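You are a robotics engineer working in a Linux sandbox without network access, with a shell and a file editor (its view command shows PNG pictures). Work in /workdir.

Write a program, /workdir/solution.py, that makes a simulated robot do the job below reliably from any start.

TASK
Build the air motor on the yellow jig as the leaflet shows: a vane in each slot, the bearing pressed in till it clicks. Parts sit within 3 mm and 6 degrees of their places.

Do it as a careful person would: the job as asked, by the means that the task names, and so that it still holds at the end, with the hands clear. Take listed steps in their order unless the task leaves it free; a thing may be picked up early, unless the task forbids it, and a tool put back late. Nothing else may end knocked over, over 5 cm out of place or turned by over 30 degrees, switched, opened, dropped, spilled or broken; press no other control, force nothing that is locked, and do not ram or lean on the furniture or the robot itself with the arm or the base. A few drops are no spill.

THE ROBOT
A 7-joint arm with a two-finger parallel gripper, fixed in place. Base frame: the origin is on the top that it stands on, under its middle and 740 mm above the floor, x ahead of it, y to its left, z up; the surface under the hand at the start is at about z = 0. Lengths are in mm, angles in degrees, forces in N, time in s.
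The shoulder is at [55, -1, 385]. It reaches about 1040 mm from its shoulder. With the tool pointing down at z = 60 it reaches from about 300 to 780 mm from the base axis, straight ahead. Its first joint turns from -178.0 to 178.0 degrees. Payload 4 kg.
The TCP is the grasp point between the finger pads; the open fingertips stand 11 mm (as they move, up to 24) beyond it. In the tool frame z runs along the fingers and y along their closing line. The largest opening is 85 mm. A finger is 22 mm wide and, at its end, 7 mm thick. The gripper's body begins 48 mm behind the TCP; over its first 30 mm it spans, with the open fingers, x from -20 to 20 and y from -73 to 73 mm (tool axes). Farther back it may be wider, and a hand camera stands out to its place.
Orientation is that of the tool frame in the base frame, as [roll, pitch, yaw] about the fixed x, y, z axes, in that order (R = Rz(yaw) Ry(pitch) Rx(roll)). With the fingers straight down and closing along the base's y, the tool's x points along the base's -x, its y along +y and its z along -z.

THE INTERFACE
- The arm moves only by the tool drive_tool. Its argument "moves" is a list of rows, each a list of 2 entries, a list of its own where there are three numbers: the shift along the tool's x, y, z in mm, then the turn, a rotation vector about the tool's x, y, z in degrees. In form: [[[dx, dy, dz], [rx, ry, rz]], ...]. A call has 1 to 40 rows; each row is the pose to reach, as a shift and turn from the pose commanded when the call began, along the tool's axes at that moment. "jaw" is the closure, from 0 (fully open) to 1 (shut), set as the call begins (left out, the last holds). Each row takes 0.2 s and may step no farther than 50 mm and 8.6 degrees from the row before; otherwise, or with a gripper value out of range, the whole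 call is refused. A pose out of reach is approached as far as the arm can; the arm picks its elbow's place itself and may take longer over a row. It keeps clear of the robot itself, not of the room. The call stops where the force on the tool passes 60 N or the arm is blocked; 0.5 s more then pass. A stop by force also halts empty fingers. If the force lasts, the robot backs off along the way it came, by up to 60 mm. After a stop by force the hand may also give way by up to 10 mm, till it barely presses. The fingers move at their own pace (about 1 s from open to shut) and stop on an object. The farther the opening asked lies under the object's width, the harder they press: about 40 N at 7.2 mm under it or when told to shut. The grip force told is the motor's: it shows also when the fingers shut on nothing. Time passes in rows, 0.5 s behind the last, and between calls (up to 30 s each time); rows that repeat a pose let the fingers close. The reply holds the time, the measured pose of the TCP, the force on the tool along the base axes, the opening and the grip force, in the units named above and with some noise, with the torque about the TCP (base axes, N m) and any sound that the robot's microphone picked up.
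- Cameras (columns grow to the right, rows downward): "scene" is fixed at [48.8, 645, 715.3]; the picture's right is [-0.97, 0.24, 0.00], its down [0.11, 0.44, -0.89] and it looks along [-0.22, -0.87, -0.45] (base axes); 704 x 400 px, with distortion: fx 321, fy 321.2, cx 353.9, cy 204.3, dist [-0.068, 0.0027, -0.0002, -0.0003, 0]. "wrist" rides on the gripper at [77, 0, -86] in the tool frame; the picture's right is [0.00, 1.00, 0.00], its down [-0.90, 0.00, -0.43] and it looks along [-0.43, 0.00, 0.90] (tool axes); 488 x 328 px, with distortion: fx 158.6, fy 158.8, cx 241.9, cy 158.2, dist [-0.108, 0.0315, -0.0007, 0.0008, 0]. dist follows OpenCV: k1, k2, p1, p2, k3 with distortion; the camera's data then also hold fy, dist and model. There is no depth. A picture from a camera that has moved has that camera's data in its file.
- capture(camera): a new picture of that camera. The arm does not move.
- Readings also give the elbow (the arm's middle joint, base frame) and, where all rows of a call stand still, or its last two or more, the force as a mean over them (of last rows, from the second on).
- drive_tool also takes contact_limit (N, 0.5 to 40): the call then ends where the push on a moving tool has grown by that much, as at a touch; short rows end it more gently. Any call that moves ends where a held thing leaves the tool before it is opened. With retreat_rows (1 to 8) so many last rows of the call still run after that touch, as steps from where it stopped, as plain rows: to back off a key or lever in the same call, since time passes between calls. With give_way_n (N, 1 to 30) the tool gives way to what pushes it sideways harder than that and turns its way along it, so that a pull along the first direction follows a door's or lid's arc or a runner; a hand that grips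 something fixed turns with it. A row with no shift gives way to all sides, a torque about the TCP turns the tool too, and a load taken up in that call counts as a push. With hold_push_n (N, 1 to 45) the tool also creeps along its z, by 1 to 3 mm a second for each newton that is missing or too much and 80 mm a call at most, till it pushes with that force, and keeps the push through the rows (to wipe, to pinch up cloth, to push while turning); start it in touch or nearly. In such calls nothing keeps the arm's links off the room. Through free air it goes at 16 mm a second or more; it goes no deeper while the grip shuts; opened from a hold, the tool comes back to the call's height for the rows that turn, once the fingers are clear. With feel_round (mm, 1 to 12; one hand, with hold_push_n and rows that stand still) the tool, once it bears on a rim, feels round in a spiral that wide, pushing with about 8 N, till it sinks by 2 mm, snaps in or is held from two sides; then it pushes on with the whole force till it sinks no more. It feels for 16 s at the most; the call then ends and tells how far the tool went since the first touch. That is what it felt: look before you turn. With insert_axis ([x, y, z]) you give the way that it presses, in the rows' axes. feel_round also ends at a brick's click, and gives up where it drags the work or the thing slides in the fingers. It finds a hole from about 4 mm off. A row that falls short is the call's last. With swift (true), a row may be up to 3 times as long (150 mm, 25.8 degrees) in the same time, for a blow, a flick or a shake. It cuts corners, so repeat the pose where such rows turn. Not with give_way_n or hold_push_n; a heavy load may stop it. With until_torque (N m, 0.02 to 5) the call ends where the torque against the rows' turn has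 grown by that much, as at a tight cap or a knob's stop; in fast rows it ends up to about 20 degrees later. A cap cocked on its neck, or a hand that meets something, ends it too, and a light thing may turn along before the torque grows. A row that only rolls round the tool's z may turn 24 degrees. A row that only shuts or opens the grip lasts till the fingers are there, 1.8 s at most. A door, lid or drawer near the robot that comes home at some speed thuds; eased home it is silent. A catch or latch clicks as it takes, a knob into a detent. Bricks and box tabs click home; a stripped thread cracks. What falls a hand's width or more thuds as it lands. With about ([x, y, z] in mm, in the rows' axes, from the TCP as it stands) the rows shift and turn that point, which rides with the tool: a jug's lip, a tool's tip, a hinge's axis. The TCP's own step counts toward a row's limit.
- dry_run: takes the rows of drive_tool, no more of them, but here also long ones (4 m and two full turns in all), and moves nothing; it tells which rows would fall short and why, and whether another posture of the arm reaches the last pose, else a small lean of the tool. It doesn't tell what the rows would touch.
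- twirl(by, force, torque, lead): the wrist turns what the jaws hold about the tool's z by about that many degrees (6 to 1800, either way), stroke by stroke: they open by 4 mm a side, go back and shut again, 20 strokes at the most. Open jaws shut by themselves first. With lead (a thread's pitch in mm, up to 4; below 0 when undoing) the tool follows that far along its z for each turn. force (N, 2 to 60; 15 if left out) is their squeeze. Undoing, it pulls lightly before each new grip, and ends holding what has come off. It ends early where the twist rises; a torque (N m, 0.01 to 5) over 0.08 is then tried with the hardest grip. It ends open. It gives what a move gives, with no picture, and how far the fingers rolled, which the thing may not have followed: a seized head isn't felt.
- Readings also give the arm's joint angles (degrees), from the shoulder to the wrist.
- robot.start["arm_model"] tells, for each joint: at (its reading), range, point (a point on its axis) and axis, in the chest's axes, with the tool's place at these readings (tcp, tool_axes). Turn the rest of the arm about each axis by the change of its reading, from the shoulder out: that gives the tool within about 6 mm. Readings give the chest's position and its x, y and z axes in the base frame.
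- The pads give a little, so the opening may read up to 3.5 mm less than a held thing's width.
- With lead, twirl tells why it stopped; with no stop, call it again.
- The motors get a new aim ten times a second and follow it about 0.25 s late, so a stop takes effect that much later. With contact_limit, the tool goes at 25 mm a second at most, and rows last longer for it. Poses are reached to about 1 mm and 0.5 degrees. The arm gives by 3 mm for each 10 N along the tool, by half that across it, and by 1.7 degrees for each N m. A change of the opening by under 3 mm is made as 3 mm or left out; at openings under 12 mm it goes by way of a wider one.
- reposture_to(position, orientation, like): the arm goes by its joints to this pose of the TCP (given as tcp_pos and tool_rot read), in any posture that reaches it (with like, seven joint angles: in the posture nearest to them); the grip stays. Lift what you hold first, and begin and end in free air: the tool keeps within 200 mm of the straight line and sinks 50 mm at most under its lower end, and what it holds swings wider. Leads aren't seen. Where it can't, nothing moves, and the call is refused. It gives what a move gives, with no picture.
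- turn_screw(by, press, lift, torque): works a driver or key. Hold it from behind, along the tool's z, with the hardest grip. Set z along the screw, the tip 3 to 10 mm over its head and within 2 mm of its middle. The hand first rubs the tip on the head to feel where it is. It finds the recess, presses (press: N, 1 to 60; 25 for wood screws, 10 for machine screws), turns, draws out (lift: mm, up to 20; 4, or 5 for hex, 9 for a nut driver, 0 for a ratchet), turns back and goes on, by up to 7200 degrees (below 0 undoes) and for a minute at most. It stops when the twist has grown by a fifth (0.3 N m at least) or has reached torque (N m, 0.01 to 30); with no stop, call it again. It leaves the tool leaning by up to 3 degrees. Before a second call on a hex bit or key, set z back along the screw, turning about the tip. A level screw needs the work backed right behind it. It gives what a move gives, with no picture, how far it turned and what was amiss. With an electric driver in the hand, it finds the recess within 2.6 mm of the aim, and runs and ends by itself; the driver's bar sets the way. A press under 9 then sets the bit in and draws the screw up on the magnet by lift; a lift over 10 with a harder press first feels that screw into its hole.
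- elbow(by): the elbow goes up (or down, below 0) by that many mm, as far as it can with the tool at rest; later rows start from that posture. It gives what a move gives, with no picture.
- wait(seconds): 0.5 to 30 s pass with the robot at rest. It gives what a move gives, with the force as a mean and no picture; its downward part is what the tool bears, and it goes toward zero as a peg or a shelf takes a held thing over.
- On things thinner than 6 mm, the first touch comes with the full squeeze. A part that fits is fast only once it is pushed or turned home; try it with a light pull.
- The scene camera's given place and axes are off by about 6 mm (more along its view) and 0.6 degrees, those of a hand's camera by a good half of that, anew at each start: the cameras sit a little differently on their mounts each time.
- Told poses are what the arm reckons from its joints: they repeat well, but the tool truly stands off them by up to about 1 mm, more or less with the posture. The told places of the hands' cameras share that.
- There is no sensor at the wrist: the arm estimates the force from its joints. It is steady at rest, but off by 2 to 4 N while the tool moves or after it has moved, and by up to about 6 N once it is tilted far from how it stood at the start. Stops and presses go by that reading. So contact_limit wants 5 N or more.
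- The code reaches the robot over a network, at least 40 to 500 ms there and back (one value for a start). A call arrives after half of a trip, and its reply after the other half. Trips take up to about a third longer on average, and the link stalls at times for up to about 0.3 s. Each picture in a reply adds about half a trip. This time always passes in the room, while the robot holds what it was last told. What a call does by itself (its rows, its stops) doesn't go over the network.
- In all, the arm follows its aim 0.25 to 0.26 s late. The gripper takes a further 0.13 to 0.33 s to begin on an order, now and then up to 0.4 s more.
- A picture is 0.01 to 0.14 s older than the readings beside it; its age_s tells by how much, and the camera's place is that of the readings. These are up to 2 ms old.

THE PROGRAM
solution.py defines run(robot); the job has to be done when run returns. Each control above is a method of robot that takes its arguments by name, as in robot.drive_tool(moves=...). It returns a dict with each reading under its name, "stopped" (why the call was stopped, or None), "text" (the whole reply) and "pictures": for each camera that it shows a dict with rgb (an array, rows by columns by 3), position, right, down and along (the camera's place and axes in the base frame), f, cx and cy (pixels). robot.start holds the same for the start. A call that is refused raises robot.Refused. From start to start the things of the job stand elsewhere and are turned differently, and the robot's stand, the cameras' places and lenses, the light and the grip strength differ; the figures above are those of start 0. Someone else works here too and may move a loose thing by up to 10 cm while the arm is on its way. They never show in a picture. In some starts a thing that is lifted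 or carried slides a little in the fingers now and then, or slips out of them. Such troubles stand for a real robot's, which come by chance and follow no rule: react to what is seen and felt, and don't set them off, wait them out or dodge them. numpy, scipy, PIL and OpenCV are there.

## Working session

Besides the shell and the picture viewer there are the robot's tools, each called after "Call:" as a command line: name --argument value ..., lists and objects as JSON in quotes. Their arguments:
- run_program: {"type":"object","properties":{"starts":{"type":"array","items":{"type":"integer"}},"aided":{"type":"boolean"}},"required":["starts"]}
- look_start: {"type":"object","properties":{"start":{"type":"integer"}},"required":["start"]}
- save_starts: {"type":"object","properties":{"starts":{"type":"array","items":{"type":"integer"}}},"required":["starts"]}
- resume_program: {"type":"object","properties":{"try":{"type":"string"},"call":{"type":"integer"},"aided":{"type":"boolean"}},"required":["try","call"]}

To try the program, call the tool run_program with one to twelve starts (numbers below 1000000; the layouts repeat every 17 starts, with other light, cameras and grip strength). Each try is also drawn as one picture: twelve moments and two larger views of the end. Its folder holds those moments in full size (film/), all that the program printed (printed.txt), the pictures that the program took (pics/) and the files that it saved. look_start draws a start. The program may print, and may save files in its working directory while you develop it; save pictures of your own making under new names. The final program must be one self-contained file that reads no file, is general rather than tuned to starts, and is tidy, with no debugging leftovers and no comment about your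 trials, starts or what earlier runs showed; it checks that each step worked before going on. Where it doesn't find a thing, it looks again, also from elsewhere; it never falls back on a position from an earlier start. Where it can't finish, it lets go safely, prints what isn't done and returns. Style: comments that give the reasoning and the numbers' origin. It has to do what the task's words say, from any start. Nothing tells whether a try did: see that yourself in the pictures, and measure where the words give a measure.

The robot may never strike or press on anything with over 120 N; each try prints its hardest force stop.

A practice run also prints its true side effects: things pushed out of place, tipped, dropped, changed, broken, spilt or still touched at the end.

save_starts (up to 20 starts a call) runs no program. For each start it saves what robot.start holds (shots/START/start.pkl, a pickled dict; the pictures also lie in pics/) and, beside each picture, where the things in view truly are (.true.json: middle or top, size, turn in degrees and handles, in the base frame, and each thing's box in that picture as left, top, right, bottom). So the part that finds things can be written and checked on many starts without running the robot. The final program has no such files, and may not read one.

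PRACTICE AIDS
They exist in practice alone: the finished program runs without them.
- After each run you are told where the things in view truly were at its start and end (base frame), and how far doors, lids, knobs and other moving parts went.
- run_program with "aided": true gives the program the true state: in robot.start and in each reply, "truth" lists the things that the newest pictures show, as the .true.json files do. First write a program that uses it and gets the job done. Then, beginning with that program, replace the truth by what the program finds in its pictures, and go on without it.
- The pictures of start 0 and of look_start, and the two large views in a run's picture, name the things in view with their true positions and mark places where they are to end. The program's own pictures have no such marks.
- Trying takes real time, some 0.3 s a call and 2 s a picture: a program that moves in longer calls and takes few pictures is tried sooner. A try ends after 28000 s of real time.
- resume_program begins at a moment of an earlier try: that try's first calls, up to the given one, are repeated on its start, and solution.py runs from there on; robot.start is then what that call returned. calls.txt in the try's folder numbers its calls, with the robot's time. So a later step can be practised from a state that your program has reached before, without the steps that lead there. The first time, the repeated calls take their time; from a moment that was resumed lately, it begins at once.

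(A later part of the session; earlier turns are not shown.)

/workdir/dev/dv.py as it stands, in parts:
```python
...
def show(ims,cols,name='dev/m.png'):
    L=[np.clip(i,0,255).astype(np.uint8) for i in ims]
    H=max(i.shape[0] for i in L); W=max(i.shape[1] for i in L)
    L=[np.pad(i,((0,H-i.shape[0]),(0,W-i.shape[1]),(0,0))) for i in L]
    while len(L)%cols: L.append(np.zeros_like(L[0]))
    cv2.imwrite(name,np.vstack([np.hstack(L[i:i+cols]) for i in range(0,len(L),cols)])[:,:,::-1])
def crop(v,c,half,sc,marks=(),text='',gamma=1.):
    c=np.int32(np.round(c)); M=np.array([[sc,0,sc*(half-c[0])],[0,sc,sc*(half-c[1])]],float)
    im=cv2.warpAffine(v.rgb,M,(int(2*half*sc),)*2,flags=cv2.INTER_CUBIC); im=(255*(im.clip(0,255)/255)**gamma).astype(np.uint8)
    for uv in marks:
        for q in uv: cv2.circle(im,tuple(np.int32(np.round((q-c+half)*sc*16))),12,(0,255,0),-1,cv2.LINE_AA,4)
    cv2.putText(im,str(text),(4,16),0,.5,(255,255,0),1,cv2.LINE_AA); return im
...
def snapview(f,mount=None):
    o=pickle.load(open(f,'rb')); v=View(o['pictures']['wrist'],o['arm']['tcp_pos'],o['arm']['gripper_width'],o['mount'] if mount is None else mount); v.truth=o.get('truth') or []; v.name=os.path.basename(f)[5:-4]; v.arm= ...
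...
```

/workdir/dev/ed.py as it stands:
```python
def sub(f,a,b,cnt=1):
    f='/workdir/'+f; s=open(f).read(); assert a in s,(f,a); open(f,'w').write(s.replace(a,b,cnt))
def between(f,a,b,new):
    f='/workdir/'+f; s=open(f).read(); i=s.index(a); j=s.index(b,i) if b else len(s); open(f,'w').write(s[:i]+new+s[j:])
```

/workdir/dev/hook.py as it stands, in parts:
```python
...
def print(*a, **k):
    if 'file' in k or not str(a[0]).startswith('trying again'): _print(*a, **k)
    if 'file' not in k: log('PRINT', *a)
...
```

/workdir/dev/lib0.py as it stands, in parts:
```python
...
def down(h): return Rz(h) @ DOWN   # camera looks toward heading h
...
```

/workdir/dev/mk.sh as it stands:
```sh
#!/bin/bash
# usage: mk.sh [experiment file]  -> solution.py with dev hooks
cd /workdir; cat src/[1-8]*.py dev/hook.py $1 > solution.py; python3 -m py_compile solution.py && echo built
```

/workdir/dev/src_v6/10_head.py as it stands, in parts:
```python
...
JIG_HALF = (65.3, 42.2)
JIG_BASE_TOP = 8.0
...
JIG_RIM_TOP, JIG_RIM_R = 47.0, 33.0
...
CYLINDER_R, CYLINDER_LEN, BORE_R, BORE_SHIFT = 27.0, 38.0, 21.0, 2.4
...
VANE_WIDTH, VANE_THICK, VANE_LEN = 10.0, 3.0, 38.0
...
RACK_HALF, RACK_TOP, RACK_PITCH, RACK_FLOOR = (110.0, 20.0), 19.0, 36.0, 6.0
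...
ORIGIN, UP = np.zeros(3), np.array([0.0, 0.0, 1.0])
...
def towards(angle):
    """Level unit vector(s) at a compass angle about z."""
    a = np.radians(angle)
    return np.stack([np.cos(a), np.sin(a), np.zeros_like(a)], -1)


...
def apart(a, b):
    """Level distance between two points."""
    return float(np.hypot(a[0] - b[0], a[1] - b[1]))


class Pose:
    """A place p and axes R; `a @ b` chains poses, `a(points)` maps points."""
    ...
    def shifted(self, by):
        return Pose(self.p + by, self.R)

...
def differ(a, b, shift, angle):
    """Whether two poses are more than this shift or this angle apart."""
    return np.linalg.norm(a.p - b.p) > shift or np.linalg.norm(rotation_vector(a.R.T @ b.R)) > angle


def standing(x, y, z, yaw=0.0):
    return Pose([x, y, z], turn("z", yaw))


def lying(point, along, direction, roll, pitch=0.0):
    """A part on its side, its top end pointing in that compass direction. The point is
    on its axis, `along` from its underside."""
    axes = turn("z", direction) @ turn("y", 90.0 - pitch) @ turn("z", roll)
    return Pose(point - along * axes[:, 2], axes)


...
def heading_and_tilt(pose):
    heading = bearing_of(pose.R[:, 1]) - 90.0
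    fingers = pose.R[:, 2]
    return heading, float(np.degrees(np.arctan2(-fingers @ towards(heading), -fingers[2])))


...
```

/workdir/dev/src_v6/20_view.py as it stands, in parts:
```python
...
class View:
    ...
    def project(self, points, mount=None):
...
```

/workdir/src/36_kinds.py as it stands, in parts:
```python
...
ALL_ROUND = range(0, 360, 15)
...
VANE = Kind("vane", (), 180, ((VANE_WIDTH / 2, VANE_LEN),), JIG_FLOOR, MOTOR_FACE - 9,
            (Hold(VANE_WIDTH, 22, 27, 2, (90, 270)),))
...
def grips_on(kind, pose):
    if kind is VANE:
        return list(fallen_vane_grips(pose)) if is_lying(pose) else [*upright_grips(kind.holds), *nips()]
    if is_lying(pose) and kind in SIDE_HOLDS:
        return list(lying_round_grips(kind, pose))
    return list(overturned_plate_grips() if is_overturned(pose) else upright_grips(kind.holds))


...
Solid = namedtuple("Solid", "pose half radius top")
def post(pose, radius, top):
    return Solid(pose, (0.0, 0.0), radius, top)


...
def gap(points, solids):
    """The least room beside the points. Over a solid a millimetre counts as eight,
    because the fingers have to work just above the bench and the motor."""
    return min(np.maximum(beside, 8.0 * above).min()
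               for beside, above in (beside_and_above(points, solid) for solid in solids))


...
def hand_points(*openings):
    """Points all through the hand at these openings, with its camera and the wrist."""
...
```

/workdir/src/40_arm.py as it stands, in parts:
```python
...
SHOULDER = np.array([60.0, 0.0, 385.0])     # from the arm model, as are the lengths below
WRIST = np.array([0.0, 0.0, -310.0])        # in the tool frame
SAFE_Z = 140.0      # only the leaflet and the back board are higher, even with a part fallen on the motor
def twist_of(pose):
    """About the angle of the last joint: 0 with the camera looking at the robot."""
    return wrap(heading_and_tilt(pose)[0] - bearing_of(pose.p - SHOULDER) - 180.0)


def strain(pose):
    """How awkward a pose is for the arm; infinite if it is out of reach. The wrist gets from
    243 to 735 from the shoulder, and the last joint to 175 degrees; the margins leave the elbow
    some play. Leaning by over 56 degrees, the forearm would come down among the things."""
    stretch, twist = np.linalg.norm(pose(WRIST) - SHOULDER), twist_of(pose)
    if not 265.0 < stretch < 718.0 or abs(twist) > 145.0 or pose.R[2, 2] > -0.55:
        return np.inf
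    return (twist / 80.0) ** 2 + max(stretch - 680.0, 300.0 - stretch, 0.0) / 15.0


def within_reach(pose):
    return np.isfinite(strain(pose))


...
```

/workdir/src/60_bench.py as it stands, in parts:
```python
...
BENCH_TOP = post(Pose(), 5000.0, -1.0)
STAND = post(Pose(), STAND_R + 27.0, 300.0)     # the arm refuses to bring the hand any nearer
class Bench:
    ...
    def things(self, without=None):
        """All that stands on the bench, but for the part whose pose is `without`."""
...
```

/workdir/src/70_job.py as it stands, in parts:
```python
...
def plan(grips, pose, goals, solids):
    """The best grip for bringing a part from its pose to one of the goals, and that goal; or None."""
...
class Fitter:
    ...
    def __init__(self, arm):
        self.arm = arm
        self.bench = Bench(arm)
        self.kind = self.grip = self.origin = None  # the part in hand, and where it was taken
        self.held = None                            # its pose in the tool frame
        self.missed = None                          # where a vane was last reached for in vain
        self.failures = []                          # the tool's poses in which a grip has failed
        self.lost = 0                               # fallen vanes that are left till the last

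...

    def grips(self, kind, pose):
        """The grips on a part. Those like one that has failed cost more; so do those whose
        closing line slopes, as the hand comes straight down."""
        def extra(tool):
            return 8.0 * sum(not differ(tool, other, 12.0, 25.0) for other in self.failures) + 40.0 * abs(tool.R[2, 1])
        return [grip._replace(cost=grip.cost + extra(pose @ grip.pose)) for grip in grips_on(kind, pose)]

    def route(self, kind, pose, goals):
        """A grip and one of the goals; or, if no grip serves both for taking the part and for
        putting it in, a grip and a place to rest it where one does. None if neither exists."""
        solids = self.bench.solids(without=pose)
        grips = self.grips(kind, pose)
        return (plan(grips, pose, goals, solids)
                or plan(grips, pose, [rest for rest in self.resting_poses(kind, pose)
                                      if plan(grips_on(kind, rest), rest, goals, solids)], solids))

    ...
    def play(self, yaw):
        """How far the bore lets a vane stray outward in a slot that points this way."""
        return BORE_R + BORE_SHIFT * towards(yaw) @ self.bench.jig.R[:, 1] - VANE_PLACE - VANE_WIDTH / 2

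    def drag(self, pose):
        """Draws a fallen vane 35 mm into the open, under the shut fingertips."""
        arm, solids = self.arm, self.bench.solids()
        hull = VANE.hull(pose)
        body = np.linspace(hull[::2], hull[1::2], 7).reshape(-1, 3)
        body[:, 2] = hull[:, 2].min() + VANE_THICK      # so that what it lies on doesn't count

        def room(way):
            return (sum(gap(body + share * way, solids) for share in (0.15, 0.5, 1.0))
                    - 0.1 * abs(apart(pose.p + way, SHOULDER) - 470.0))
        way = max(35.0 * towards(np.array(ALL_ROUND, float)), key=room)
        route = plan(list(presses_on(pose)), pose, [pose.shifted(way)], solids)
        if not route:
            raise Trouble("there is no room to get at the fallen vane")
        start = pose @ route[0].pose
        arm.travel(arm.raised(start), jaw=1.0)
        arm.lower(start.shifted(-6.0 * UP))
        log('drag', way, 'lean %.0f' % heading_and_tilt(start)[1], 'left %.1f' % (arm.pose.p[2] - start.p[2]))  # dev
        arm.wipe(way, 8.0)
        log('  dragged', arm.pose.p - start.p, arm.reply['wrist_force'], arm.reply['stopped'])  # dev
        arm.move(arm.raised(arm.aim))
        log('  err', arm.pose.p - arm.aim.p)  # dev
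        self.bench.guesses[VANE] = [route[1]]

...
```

```bash
cd /workdir && awk -F'[][]' '$2>=20 && $2<=36' runs/059_start65/log.txt | cut -c1-210; echo; for s in 99 96 77; do grep -B3 RESYNC runs/059_start$s/log.txt | cut -c1-200; echo; done; grep -h 'set_in bearing' -B3 runs/059_*/log.txt | grep -v rest | cut -c1-150; ls runs/059_start45 | grep -E 'snap_(130|131|132)'
```

```text
[20]   rest [-0.7  0.  -0.4] 0.1 
[21] measure rotor [ 452.3 -183.8   57.8] 14.1 share 0.83  | true-est [ 0.7 -0.2  0.2] yaw -0 tilt 0 [0.82, 0.83, 0.54]
[21]   rest [ 0.1 -0.  -0. ] 0.2 
[22]   rest [ 0.2 -0.3  0.1] 0.2 
[23] measure cylinder [478.4 -26.6  19. ] 166.2 share 0.98  | true-est [-0.4 -0.4  0. ] yaw -1 tilt 0 [0.98, 0.98, 0.34]
[23] route cylinder w 54 74 to [ 452.6 -183.4   42. ] [(-85, 0), (85, 0)]
[23]   rest [ 0.   0.2 -0.3] 0.2 
[23] take: left -0.4 err [ 0.3  0.3 -0.4] F [-0.1, -0.4, -0.3]
[23]   shut 54.0
[24]   hold first share 0.80 | true-est [-0.4 -0.7 -0. ] yaw -0 tilt 0
[24]   rest [0.4 0.4 0.3] 0.2 
[24] set_in cylinder 0.0 left 43.5 err [-0.3 -0.8] F [0.3, 0.0, -3.9]
[24]   short: [-7.5 -0.4 10.7] stopped in row 2: it sank and bears again, or is held from two sides; the commanded pose i [-33.2, 43.5, -10.2, 108.1, 13.9, 30.5, 76.1] 
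[24]   felt: ['the tool went since the first touch: [-3.9, -6.3, -4.6]']
[24]   left 32.8 err [-4.4 -7.1]
[24]   short: [-3.1  1.3  1.7] stopped in row 2: it sank and bears again, or is held from two sides; the commanded pose i [-34.8, 43.9, -11.2, 107.8, 13.9, 30.6, 76.8] 
[24]   felt: ['the tool went since the first touch: [-1.2, -2.8, -0.9]']
[24]   left 31.1 err [ -4.7 -10.4]
[25]   hold hover share 0.34 / 0.22 shift [ 0.  -0.9  9.7] pivot 19.70463972358608 | true-est [-4.7 -9.5 -5.4] yaw 7 tilt 38
[25] set_in cylinder 2.5 left 35.1 err [-2.1 -2.9] F [0.0, -0.4, -2.6]
[25]   short: [-6.6  1.2  5.5]  [-32.7, 44.0, -9.7, 107.8, 14.5, 30.4, 73.4] 
[25]   felt: ['the tool went since the first touch: [-2.0, -6.1, -5.3]']
[25]   left 29.6 err [-4.  -9.3]
[25]   short: [ 1.1 -2.   0.6]  [-33.5, 43.0, -10.4, 111.3, 17.1, 25.1, 74.3] 
[25]   felt: ['the tool went since the first touch: [-1.3, 1.8, -0.9]']
[25]   left 29.0 err [-5.2 -7.4]
[26]   hold hover share 0.26 / 0.36 shift [ 0.5 -2.  12.2] pivot 19.830431638347722 | true-est [ -5.5 -10.3  -3.3] yaw 6 tilt 35
[26] set_in cylinder -2.5 left 30.9 err [-2.5 -4.7] F [1.3, -0.6, -3.6]
[26]   short: [-3.7  0.2  3.7]  [-33.1, 43.7, -10.4, 109.8, 17.2, 27.2, 72.8] 
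[26]   felt: ['the tool went since the first touch: [-0.7, -2.5, -2.2]']
[26]   left 27.2 err [-4.1 -8.1]
[26]   short: [ 1.2 -2.4  0.7]  [-33.3, 42.9, -10.6, 113.0, 20.6, 22.6, 74.3] 
[26]   felt: ['the tool went since the first touch: [-1.6, 2.0, -0.9]']
[26]   left 26.5 err [-5.7 -5.9]
[27]   hold hover share 0.26 / 0.29 shift [-0.1  0.1  7.5] pivot 16.50383130032828 | true-est [ -5.4 -11.9  -1.2] yaw 7 tilt 37
[27]   rest [ 2.8 -0.9 -0.8] 1.2 RESYNC
[27] PRINT trying again: the cylinder doesn't go in
[27]   rest [-0.4 -0.9 -0.3] 0.4 
[28]   rest [-0.  -0.7 -0.7] 0.2 
[29] measure cylinder [478.1 -16.9  19. ] 171.6 share 0.99  | true-est [-0.1 -0.1 -0. ] yaw -1 tilt 0 [0.99, 0.99, 0.43]
[29]   rest [ 0.2 -0.9 -0.9] 0.1 
[30]   rest [-0.  -0.9 -1.2] 0.4 
[31] measure rotor [ 452.3 -184.    58. ] 12.1 share 0.84  | true-est [-0.3  0.  -0. ] yaw -0 tilt 0 [0.84, 0.84, 0.57]
[31] route cylinder w 54 74 to [ 452.6 -183.4   42. ] [(-81, 0), (85, 0)]
[31]   rest [-0.3 -1.  -0.2] 0.5 
[31] take: left -0.5 err [ 0.2 -0.6 -0.5] F [-0.3, 0.2, 0.3]
[31]   shut 54.0
[32]   hold first share 0.83 | true-est [-0.  -0.1 -0. ] yaw 0 tilt 0
[32]   rest [ 0.4 -0.9 -0.6] 0.4 
[32] set_in cylinder 0.0 left 0.0 err [ 0.7 -0.6] F [0.0, -0.2, -1.7]
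[32]   rest [-0.4  0.1  0.5] 0.3 
[33]   rest [-0.3 -0.6  0.4] 0.3 
[34] measure cylinder [ 453.1 -183.8   61.5] -44.9 share 0.91  | true-est [-0.1 -0.2 -0.5] yaw -0 tilt 0 [0.91, 0.91, 0.82]
[34]   rest [-0.8  0.   0.5] 0.1 
[35]   rest [-0.3  0.1  0.2] 0.2 
[36] motor [ 0.2 -0.6] yaw -3.4 share 0.90 litter 0 [] | V 
[36]   rest [ 0.2 -0.6 -0.2] 0.3 
[36] turn 3 w 9.6 err [-0.3  0.4  0. ] F [0.4, -0.2, 0.4] [0.02, 0.09, 0.1]
[36]   turned [-0.5 -0.3  0. ] -0.1 F [0.2, -0.6, 1.4] [-0.1, 0.19, 0.12]
[36]   turned [-0.3 -0.4  0. ] 0.1 F [1.7, -1.1, 0.6] [0.07, 0.28, 0.07]
[36]   rest [-0.2 -0.2  0. ] 0.3 

[54]   rest [ 0.5  0.3 -1.3] 0.1 
[55]   rest [-0.5  0.3 -1.2] 0.1 
[56] motor [-0.2 -0.2] yaw -0.1 share 0.72 litter 0 ['119:14.2', '179:12.4', '239:13.2', '299:11.9', '359:12.4', '59:12.9'] | V 3:12.0 58:13.6 119:14.3 173:12.8 241:13.3 304:12.4
[56]   rest [ 0.1  0.3 -1.5] 0.1 RESYNC
--
[58] take: left 0.6 err [-0.  -0.3  0.6] F [-1.8, 0.4, 1.0]
[58]   shut 32.8
[59]   hold first share 0.83 | true-est [1.8 0.2 0.5] yaw 1 tilt 0
[59]   rest [ 0.4 -0.   1.5] 0.4 RESYNC

[30]   rest [-0.6  0.1 -0.6] 0.2 
[31]   rest [-0. -0.  0.] 0.2 
[32] motor [ 0.6 -0.2] yaw -0.3 share 0.80 litter 0 ['119:13.2'] | V 116:12.5
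[32]   rest [-0.5 -1.1 -1. ] 0.3 RESYNC
--
[53]   rest [-0.3  0.2  0.5] 0.3 
[54] measure end plate [792.2 174.3   7.5] -160.4 share 0.92  | true-est [-0.2  1.7  0.5] yaw 0 tilt 0 [0.92, 0.92, 0.48]
[54] route end plate w 32.8 46 to [449.9  39.3  80. ] [(-54, 20), (115, 20)]
[54]   rest [0.3 1.1 1. ] 0.3 RESYNC

[55]   rest [ 0.6 -0.   0.4] 0.2 
[56] measure rack [ 595.9 -442.1    0. ] -11.9 share 0.89
[56] route vane w 10.0 22 to [ 475.5 -223.5   71. ] [(26, 10), (-47, 10)]
[56]   rest [-0.8  0.6 -1.7] 0.4 RESYNC
--
[59]   rest [ 0.9 -0.1  0.1] 0.4 
[60] measure rack [ 595.4 -442.3    0. ] -12.0 share 0.88
[60] route vane w 10.0 22 to [ 484.7 -232.3   71. ] [(25, 20), (15, 20)]
[60]   rest [ 1.  -0.3  1.2] 0.5 RESYNC

[351]   shut 26.1
[352]   hold first share 0.91 | true-est [ 1.4  1.5 -0. ] yaw 8 tilt 0
[352] set_in bearing 0.0 left -0.2 err [-0.4  0.2] F [-3.4, 1.5, 2.1]
--
[73]   shut 25.9
[74]   hold first share 0.96 | true-est [ 0.4 -0.5 -0. ] yaw -9 tilt 0
[74] set_in bearing 0.0 left -0.5 err [ 0. -0.] F [1.5, 0.7, 2.9]
--
[69]   shut 26.1
[70]   hold first share 0.99 | true-est [ 0.1  0.4 -0. ] yaw -11 tilt 0
[70] set_in bearing 0.0 left 0.5 err [0.6 0. ] F [1.7, 0.7, 3.8]
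--
[73]   shut 25.6
[74]   hold first share 0.93 | true-est [-0.2 -0.7  0. ] yaw 2 tilt 0
[74] set_in bearing 0.0 left -0.9 err [ 0.2 -0. ] F [1.5, -0.4, 2.1]
--
[75]   shut 26.0
[76]   hold first share 0.86 | true-est [ 0.6 -0.3 -0. ] yaw -9 tilt 0
[76] set_in bearing 0.0 left 0.7 err [0.  0.2] F [0.1, -0.2, 6.0]
--
[63]   shut 26.0
[64]   hold first share 0.97 | true-est [0.8 0.2 0. ] yaw 2 tilt 0
[64] set_in bearing 0.0 left -0.4 err [ 0.1 -0.1] F [0.7, -1.5, 3.3]
--
[59]   shut 26.0
[60]   hold first share 0.92 | true-est [ 0.2 -0.1  0. ] yaw -9 tilt 0
[60] set_in bearing 0.0 left 0.1 err [-0.  -0.4] F [-2.4, 0.9, 5.6]
--
[63]   shut 25.7
[64]   hold first share 0.93 | true-est [ 1.1 -0.4 -0. ] yaw -6 tilt 0
[64] set_in bearing 0.0 left 0.1 err [-0.5  0.3] F [-1.3, -0.3, 0.2]
snap_130_views_of-measure.pkl
snap_131_views_of-measure.pkl
snap_132_views_of-measure.pkl
```

```bash
cd /workdir && cat > dev/t68.py <<'E'
exec(open('dev/dv.py').read())
F=[f for f in sorted(glob.glob('runs/059_start45/snap_*.pkl')) if int(f.split('snap_')[1][:3]) in (130,131,132,113,114)]
ims=[]
for f in F:
    v=snapview(f); c=v.project(np.array([493.,34,10])); ims.append(crop(v,c,60,3.5,text=v.name[:20]))
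show(ims,3)
pose=lying(np.array([507.3,-102.3,1.5]),19,90.3,0)
for roll in (0,90,180,270):
  pose=lying(np.array([507.3,-102.3,1.5]),19,90.3,roll)
  for g in grips_on(VANE,pose):
    t=pose@g.pose
    if g.width==10 and abs(heading_and_tilt(t)[1]-45)<1 or abs(heading_and_tilt(t)[1]+45)<1 and g.width==10:
        pts=t(hand_points(0.0,21)); r=t.shifted((SAFE_Z-pts[:,2].min())*UP)
        print(roll,round(twist_of(t)),np.round(heading_and_tilt(t)),np.linalg.norm(t(WRIST)-SHOULDER).round(),np.linalg.norm(r(WRIST)-SHOULDER).round(),strain(t))
E
python3 dev/t68.py
```

```text
90 100 [-90. -45.] 489.0 468.0 1.5662383354286815
90 -74 [-270.  -45.] 584.0 567.0 0.851691269561495
90 -80 [-270.   45.] 489.0 468.0 0.9970133516931652
90 106 [-90.  45.] 584.0 567.0 1.761270826232455
270 100 [-90. -45.] 489.0 468.0 1.5662383354286815
270 -74 [-270.  -45.] 584.0 567.0 0.851691269561495
270 -80 [-270.   45.] 489.0 468.0 0.9970133516931652
270 106 [-90.  45.] 584.0 567.0 1.761270826232455
```

```bash
cd /workdir && sed -i 's/19,90.3,roll/19,0.3,roll/' dev/t68.py && python3 dev/t68.py; grep -n "def locate" -B2 -A45 src/60_bench.py; grep -n "def solids" -A25 src/60_bench.py;  grep -n "def things" -A25 src/60_bench.py; grep -n "def free_spot" -A25 src/60_bench.py
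```

```text
90 13 [-180.  -45.] 713.0 699.0 2.2056276470553415
90 -166 [  0. -45.] 268.0 228.0 inf
90 -167 [ 0. 45.] 713.0 699.0 inf
90 14 [-180.   45.] 268.0 228.0 2.17412373831882
270 13 [-180.  -45.] 713.0 699.0 2.2056276470553415
270 -166 [  0. -45.] 268.0 228.0 inf
270 -167 [ 0. 45.] 713.0 699.0 inf
270 14 [-180.   45.] 268.0 228.0 2.1741237383188166
150-            yield from [(guess, ENOUGH) for guess in self.guesses[kind][:5] + on_jig]
151-
152:    def locate(self, kind):
153-        for guess, enough in self.searches(kind):
154-            pose = self.measure(kind, guess, enough)
155-            if pose:
156-                self.guesses[kind], self.left_at_jig = [pose], False
157-                return pose
158-        raise Stuck("can't find the " + getattr(kind, "name", kind))
159-
160-    def free_spot(self, near):
161-        """The place with most room round it, well within reach and close to `near`."""
162-        solids = self.things()
163-        spots = [self.jig([x, y, 0.0]) for x in range(-200, 301, 20) for y in range(-240, 141, 20)]
164-        return max((spot for spot in spots if 380.0 < apart(spot, SHOULDER) < 560.0),
165-                   key=lambda spot: min(gap(spot[None], solids), 90.0) - 0.05 * apart(spot, near))
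166-
167-
168-def warmth_on_motor(views, face, points):
169-    """For each view, how much warmer than the cylinder's steel these points are, as a share of
170-    the steel's brightness: about -0.05 for an empty slot, 0.2 to 0.5 for a vane, 0 if hidden."""
171-    steel, warmth = face + 25.0 * towards(np.arange(0, 360, 10)), []
172-    for view in views:
173-        red, blue = (np.median(view.sample(channel, view.project(steel))) for channel in "rb")
174-        warmth.append(view.values("r", points) / red - view.values("b", points) / blue)
175-    return np.nan_to_num(warmth)
176-
177-
178-def vane_in_slot(views, face, yaw):
179-    """The radius of the middle of the vane in this slot of the rotor, or None if it is empty.
180-    Where the shaft hides its inner end, or its outer end is seen from the side, that end seems
181-    farther out; so the view that shows an end nearest counts, and even that by 0.3 too far."""
182-    radii, ends = np.arange(6.0, 24.0, 0.5), []
183-    for warmth in warmth_on_motor(views, face, face + np.outer(radii, towards(yaw))):
184-        level = warmth[(radii >= 13.0) & (radii <= 16.5)].mean()    # any vane covers this stretch
185-        if level > 0.1:
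186-            ends.append(radii[warmth > level / 2][[0, -1]])
187-    return np.min(ends, 0).mean() - 0.3 if ends else None
188-
189-
190-def settled(kind, pose):
191-    """Pictures tell heights only to about 2 mm, so a part that is that near to a ledge rests on it."""
192-    lowest = kind.hull(pose)[:, 2].min()
193-    sink = min((lowest - top for top in LEDGES), key=abs)
194-    return pose.shifted(-sink * UP) if abs(sink) < 3.5 else pose
195-
196-
197-def measure_rack(views, guess):
90:    def solids(self, without=None):
91-        return [BENCH_TOP, STAND] + self.things(without)
92-
93-    def views_of(self, point, count=2):
94-        """Close pictures of a point from different sides. They are taken about 30 degrees off
95-        the vertical, as the metal parts mirror the dark gripper when seen from straight above."""
96-        solids, options = self.solids(), []
97-        for tilt, ahead in ((0, 3), (10, 13), (-10, -7), (20, 20), (-20, -17), (-30, -22), (30, 20), (40, 20)):
98-            for twist in range(-120, 121, 30):
99-                for distance in range(160, 290, 10):
100-                    pose = viewpoint(point, distance, twist, tilt, ahead)
101-                    if (within_reach(pose) and self.arm.raised(pose, ROTOR_LEN + 5.0).p[2] == pose.p[2]
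102-                            and gap(pose(hand_points(JAW_SPAN)), solids) > 30.0):
103-                        hidden = gap(np.linspace(point, pose(CAMERA_AT), 20)[3:], solids) < 5.0
104-                        options.append((strain(pose) + abs(tilt) / 5 + distance / 20 + 10 * hidden, twist, pose))
105-                        break
106-        views, twists = [], []
107-        for _ in range(count if options else 0):
108-            _, twist, pose = min(options, key=lambda o: o[0] + sum(max(90 - abs(o[1] - t), 0) / 10 for t in twists))
109-            self.arm.travel(pose, jaw=0.0)
110-            views.append(self.arm.look())
111-            twists.append(twist)
112-        return views
113-
114-    def measure(self, kind, guess, enough=ENOUGH):
115-        """The thing's pose from close pictures, or None if it isn't near the guess. A round part
73:    def things(self, without=None):
74-        """All that stands on the bench, but for the part whose pose is `without`."""
75-        jig = self.jig
76-        solids = [Solid(jig, JIG_HALF, 0.0, JIG_BASE_TOP), post(jig, JIG_RIM_R, JIG_RIM_TOP),
77-                  post(jig @ Pose([0, -PIN_AT, 0]), 1.75, PIN_TOP), *self.arm.tall]
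78-        solids += [post(jig @ Pose([x, 0, 0]), 8.0, 15.0) for x in (-50, 50)]       # its bolts
79-        if self.left_at_jig:        # it may hang on the rotor or stand on top of it
80-            solids.append(post(jig, 55.0, MOTOR_FACE + CYLINDER_LEN + 4.0))
81-        solids += [Solid(block, BLOCK_HALF, 2.0, BLOCK_TOP) for block in self.guesses["block"][:1]]
82-        solids += [Solid(rack, RACK_HALF, 0.5, RACK_TOP) for rack in self.guesses["rack"][:1]]
83-        parts = [(kind, pose) for kind in (ROTOR, CYLINDER, PLATE, BEARING)
84-                 for pose in ([self.built[kind]] if kind in self.built else self.guesses[kind][:1])]
85-        for kind, pose in parts + [(VANE, pose) for pose in self.racked_vanes()]:
86-            if without is None or np.linalg.norm(pose.p - without.p) > 1.0:
87-                solids += solids_of(kind, pose)
88-        return solids
89-
90-    def solids(self, without=None):
91-        return [BENCH_TOP, STAND] + self.things(without)
92-
93-    def views_of(self, point, count=2):
94-        """Close pictures of a point from different sides. They are taken about 30 degrees off
95-        the vertical, as the metal parts mirror the dark gripper when seen from straight above."""
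96-        solids, options = self.solids(), []
97-        for tilt, ahead in ((0, 3), (10, 13), (-10, -7), (20, 20), (-20, -17), (-30, -22), (30, 20), (40, 20)):
98-            for twist in range(-120, 121, 30):
160:    def free_spot(self, near):
161-        """The place with most room round it, well within reach and close to `near`."""
162-        solids = self.things()
163-        spots = [self.jig([x, y, 0.0]) for x in range(-200, 301, 20) for y in range(-240, 141, 20)]
164-        return max((spot for spot in spots if 380.0 < apart(spot, SHOULDER) < 560.0),
165-                   key=lambda spot: min(gap(spot[None], solids), 90.0) - 0.05 * apart(spot, near))
166-
167-
168-def warmth_on_motor(views, face, points):
169-    """For each view, how much warmer than the cylinder's steel these points are, as a share of
170-    the steel's brightness: about -0.05 for an empty slot, 0.2 to 0.5 for a vane, 0 if hidden."""
171-    steel, warmth = face + 25.0 * towards(np.arange(0, 360, 10)), []
172-    for view in views:
173-        red, blue = (np.median(view.sample(channel, view.project(steel))) for channel in "rb")
174-        warmth.append(view.values("r", points) / red - view.values("b", points) / blue)
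175-    return np.nan_to_num(warmth)
176-
177-
178-def vane_in_slot(views, face, yaw):
179-    """The radius of the middle of the vane in this slot of the rotor, or None if it is empty.
180-    Where the shaft hides its inner end, or its outer end is seen from the side, that end seems
181-    farther out; so the view that shows an end nearest counts, and even that by 0.3 too far."""
182-    radii, ends = np.arange(6.0, 24.0, 0.5), []
183-    for warmth in warmth_on_motor(views, face, face + np.outer(radii, towards(yaw))):
184-        level = warmth[(radii >= 13.0) & (radii <= 16.5)].mean()    # any vane covers this stretch
185-        if level > 0.1:
```

View /workdir/dev/m.png

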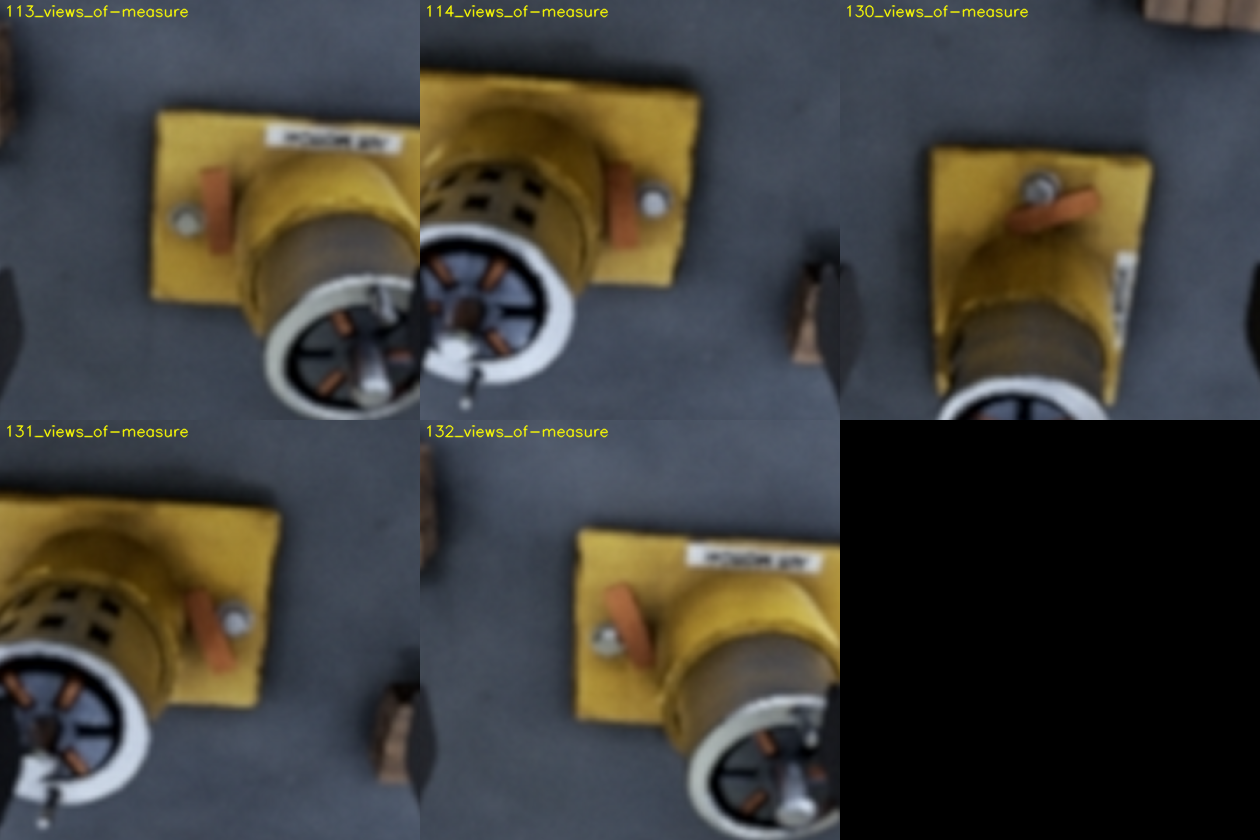

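```bash
cd /workdir && python3 - <<'E'
exec(open('dev/ed.py').read())
between('src/40_arm.py','def strain(pose):','def within_reach','''def strain(pose):
    """How awkward a pose is for the arm; infinite if it is out of reach. The wrist gets from
    243 to 735 from the shoulder, and the last joint to 175 degrees; the margins leave the elbow
    some play. Leaning by over 56 degrees, the forearm would come down among the things."""
    wrist, twist = pose(WRIST) - SHOULDER, twist_of(pose)
    stretch = np.linalg.norm(wrist)
    passing = np.linalg.norm([*wrist[:2], max(wrist[2], 0.0)])      # the least on the way down to it
    if not 265.0 < stretch < 718.0 or passing < 246.0 or abs(twist) > 145.0 or pose.R[2, 2] > -0.55:
        return np.inf
    return (twist / 80.0) ** 2 + max(stretch - 680.0, 300.0 - stretch, 0.0) / 15.0


''')
between('src/70_job.py','    def grips(self, kind, pose):','    def route(','''    def grips(self, kind, pose):
        """The grips on a part. Those like one that has failed cost more, and are given up after
        three times. One whose closing line slopes costs more too, as the hand comes straight down."""
        def extra(tool):
            failed = sum(not differ(tool, other, 12.0, 25.0) for other in self.failures)
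            return (8.0 * failed if failed < 3 else np.inf) + 40.0 * abs(tool.R[2, 1])
        return [grip._replace(cost=grip.cost + extra(pose @ grip.pose)) for grip in grips_on(kind, pose)]

''')
sub('src/70_job.py','if plan(grips_on(kind, rest), rest, goals, solids)], solids))','if plan(self.grips(kind, rest), rest, goals, solids)], solids))')
sub('src/70_job.py','''        self.lost = 0  ''','''        self.drags = []                             # where a vane has been drawn from, and which way
        self.lost = 0  ''')
between('src/70_job.py','    def drag(self, pose):','        route = plan(list(presses_on','''    def drag(self, pose):
        """Draws a fallen vane 35 mm into the open, under the shut fingertips. If it is still
        where it was drawn from before, something held it back, so another way is taken."""
        arm, solids, middle = self.arm, self.bench.solids(), VANE.middle(pose)
        hull = VANE.hull(pose)
        body = np.linspace(hull[::2], hull[1::2], 7).reshape(-1, 3)
        body[:, 2] = hull[:, 2].min() + VANE_THICK      # so that what it lies on doesn't count

        def room(way):
            tried = sum(apart(middle, place) < 10.0 and apart(way, other) < 30.0 for place, other in self.drags)
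            return (sum(gap(body + share * way, solids) for share in (0.15, 0.5, 1.0))
                    - 0.1 * abs(apart(pose.p + way, SHOULDER) - 470.0) - 30.0 * tried)
        way = max(35.0 * towards(np.array(ALL_ROUND, float)), key=room)
        self.drags.append((middle, way))
''')
sub('src/70_job.py','self.bench.guesses[VANE] = [route[1]]','self.bench.guesses[VANE] = [route[1], pose]')
E
sed -n 114,160p src/60_bench.py
cat > dev/t69.py <<'E'
exec(open('dev/dv.py').read())
from types import SimpleNamespace as NS
J=standing(450,40,0,0)
solids=[BENCH_TOP,STAND,Solid(J,JIG_HALF,0.,JIG_BASE_TOP),post(J,JIG_RIM_R,JIG_RIM_TOP),post(J,CYLINDER_R,80),Solid(standing(680,-10,0,0),RACK_HALF,.5,RACK_TOP)]+[post(J@Pose([x,0,0]),8.,15.) for x in (-50,50)]
pose=lying(np.array([493.4,32,9.5]),19,113,90)
drags=[]; middle=VANE.middle(pose)
hull = VANE.hull(pose); body = np.linspace(hull[::2], hull[1::2], 7).reshape(-1, 3); body[:, 2] = hull[:, 2].min() + VANE_THICK
def room(way):
    tried = sum(apart(middle, place) < 10.0 and apart(way, other) < 30.0 for place, other in drags)
    return (sum(gap(body + share * way, solids) for share in (0.15, 0.5, 1.0)) - 0.1 * abs(apart(pose.p + way, SHOULDER) - 470.0) - 30.0 * tried)
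for i in range(4):
    way = max(35.0 * towards(np.array(ALL_ROUND, float)), key=room); print(way.round(1), room(way)); drags.append((middle,way))
E
python3 dev/t69.py
```

```text
    def measure(self, kind, guess, enough=ENOUGH):
        """The thing's pose from close pictures, or None if it isn't near the guess. A round part
        that fits only half well is looked at again, from more sides. The plain rack has to fit better."""
        if kind == "rack":
            views = self.views_of(guess(RACK_TOP * UP))
            pose, share = measure_rack(views, guess) if views else (None, 0.0)
            log('measure rack', pose.p, round(pose.yaw, 1), 'share %.2f' % share)  # dev
            return pose if share > 0.75 else None
        point = kind.middle(guess) + 5.0 * UP if kind is VANE else guess((kind.length - 8.0) * UP)
        for count in (3,) if kind is VANE else (2, 4):
            views = self.views_of(point, count)
            if not views:
                return None
            if kind is VANE:
                self.ignore_racked(views)
                edges = ON_JIG_VANE_EDGES if apart(point, self.jig.p) < np.hypot(*JIG_HALF) else VANE_EDGES
                fits = measure_fallen_vane(views, edges, kind.middle(guess), self.things())
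                fits.append(measure_standing_vane(views, edges, point))
                fits += [measure_racked_vane(views, slot) for slot in self.empty_slots() if apart(slot.p, point) < 30.0]
            else:
                fits = measure_round(views, kind, np.r_[point[:2], kind.hull(guess)[:, 2].min()])
            pose, share = max(fits, key=lambda found: found[1])
            log('measure', kind.name, kind.middle(pose), round(pose.yaw, 1), 'share %.2f' % share, 'tilt %.0f roll %.0f' % (np.degrees(np.arccos(pose.R[2, 2].clip(-1, 1))), np.degrees(np.arcsin(min(abs(pose.R[2, 0]), 1)))) * int(pose.R[2, 2] < .999), truth(views[-1], kind, pose), [round(s, 2) for p, s in fits])  # dev
            if not 0.42 < share <= enough:
                break
        return pose if share > enough else None

    def searches(self, kind):
        """The places to look for a thing, each with the share of fitting edges that will do there:
        where it was last seen, then where new surveys suggest. A part that is home in the motor,
        or stuck above that, would show in no survey. But among the motor's many circles up to 0.62
        fit by chance, so a doubtful fit counts there only after the bench has been searched."""
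        on_jig = [self.jig.at_height(kind.home + rise) for rise in (0.0, 24.0) if self.left_at_jig]
        yield from [(guess, 0.7) for guess in on_jig] + [(guess, ENOUGH) for guess in self.guesses[kind][:5]]
        for spots in SURVEYS:
            self.survey(spots)
            yield from [(guess, ENOUGH) for guess in self.guesses[kind][:5] + on_jig]

    def locate(self, kind):
        for guess, enough in self.searches(kind):
            pose = self.measure(kind, guess, enough)
            if pose:
                self.guesses[kind], self.left_at_jig = [pose], False
                return pose
        raise Stuck("can't find the " + getattr(kind, "name", kind))

    def free_spot(self, near):
[  9.1 -33.8   0. ] 9.34224715188337
[30.3 17.5  0. ] 2.8641998437423397
[-9.1 33.8  0. ] -11.394212962625824
[  9.1 -33.8   0. ] -20.65775284811663
```

```bash
cd /workdir && rm -f runs/05[0-8]_*/snap_*survey*.pkl 2>/dev/null; df -h . | tail -1; bash dev/mk.sh
```

```text
/dev/vda        252G   17G   65G  21% /
built
```

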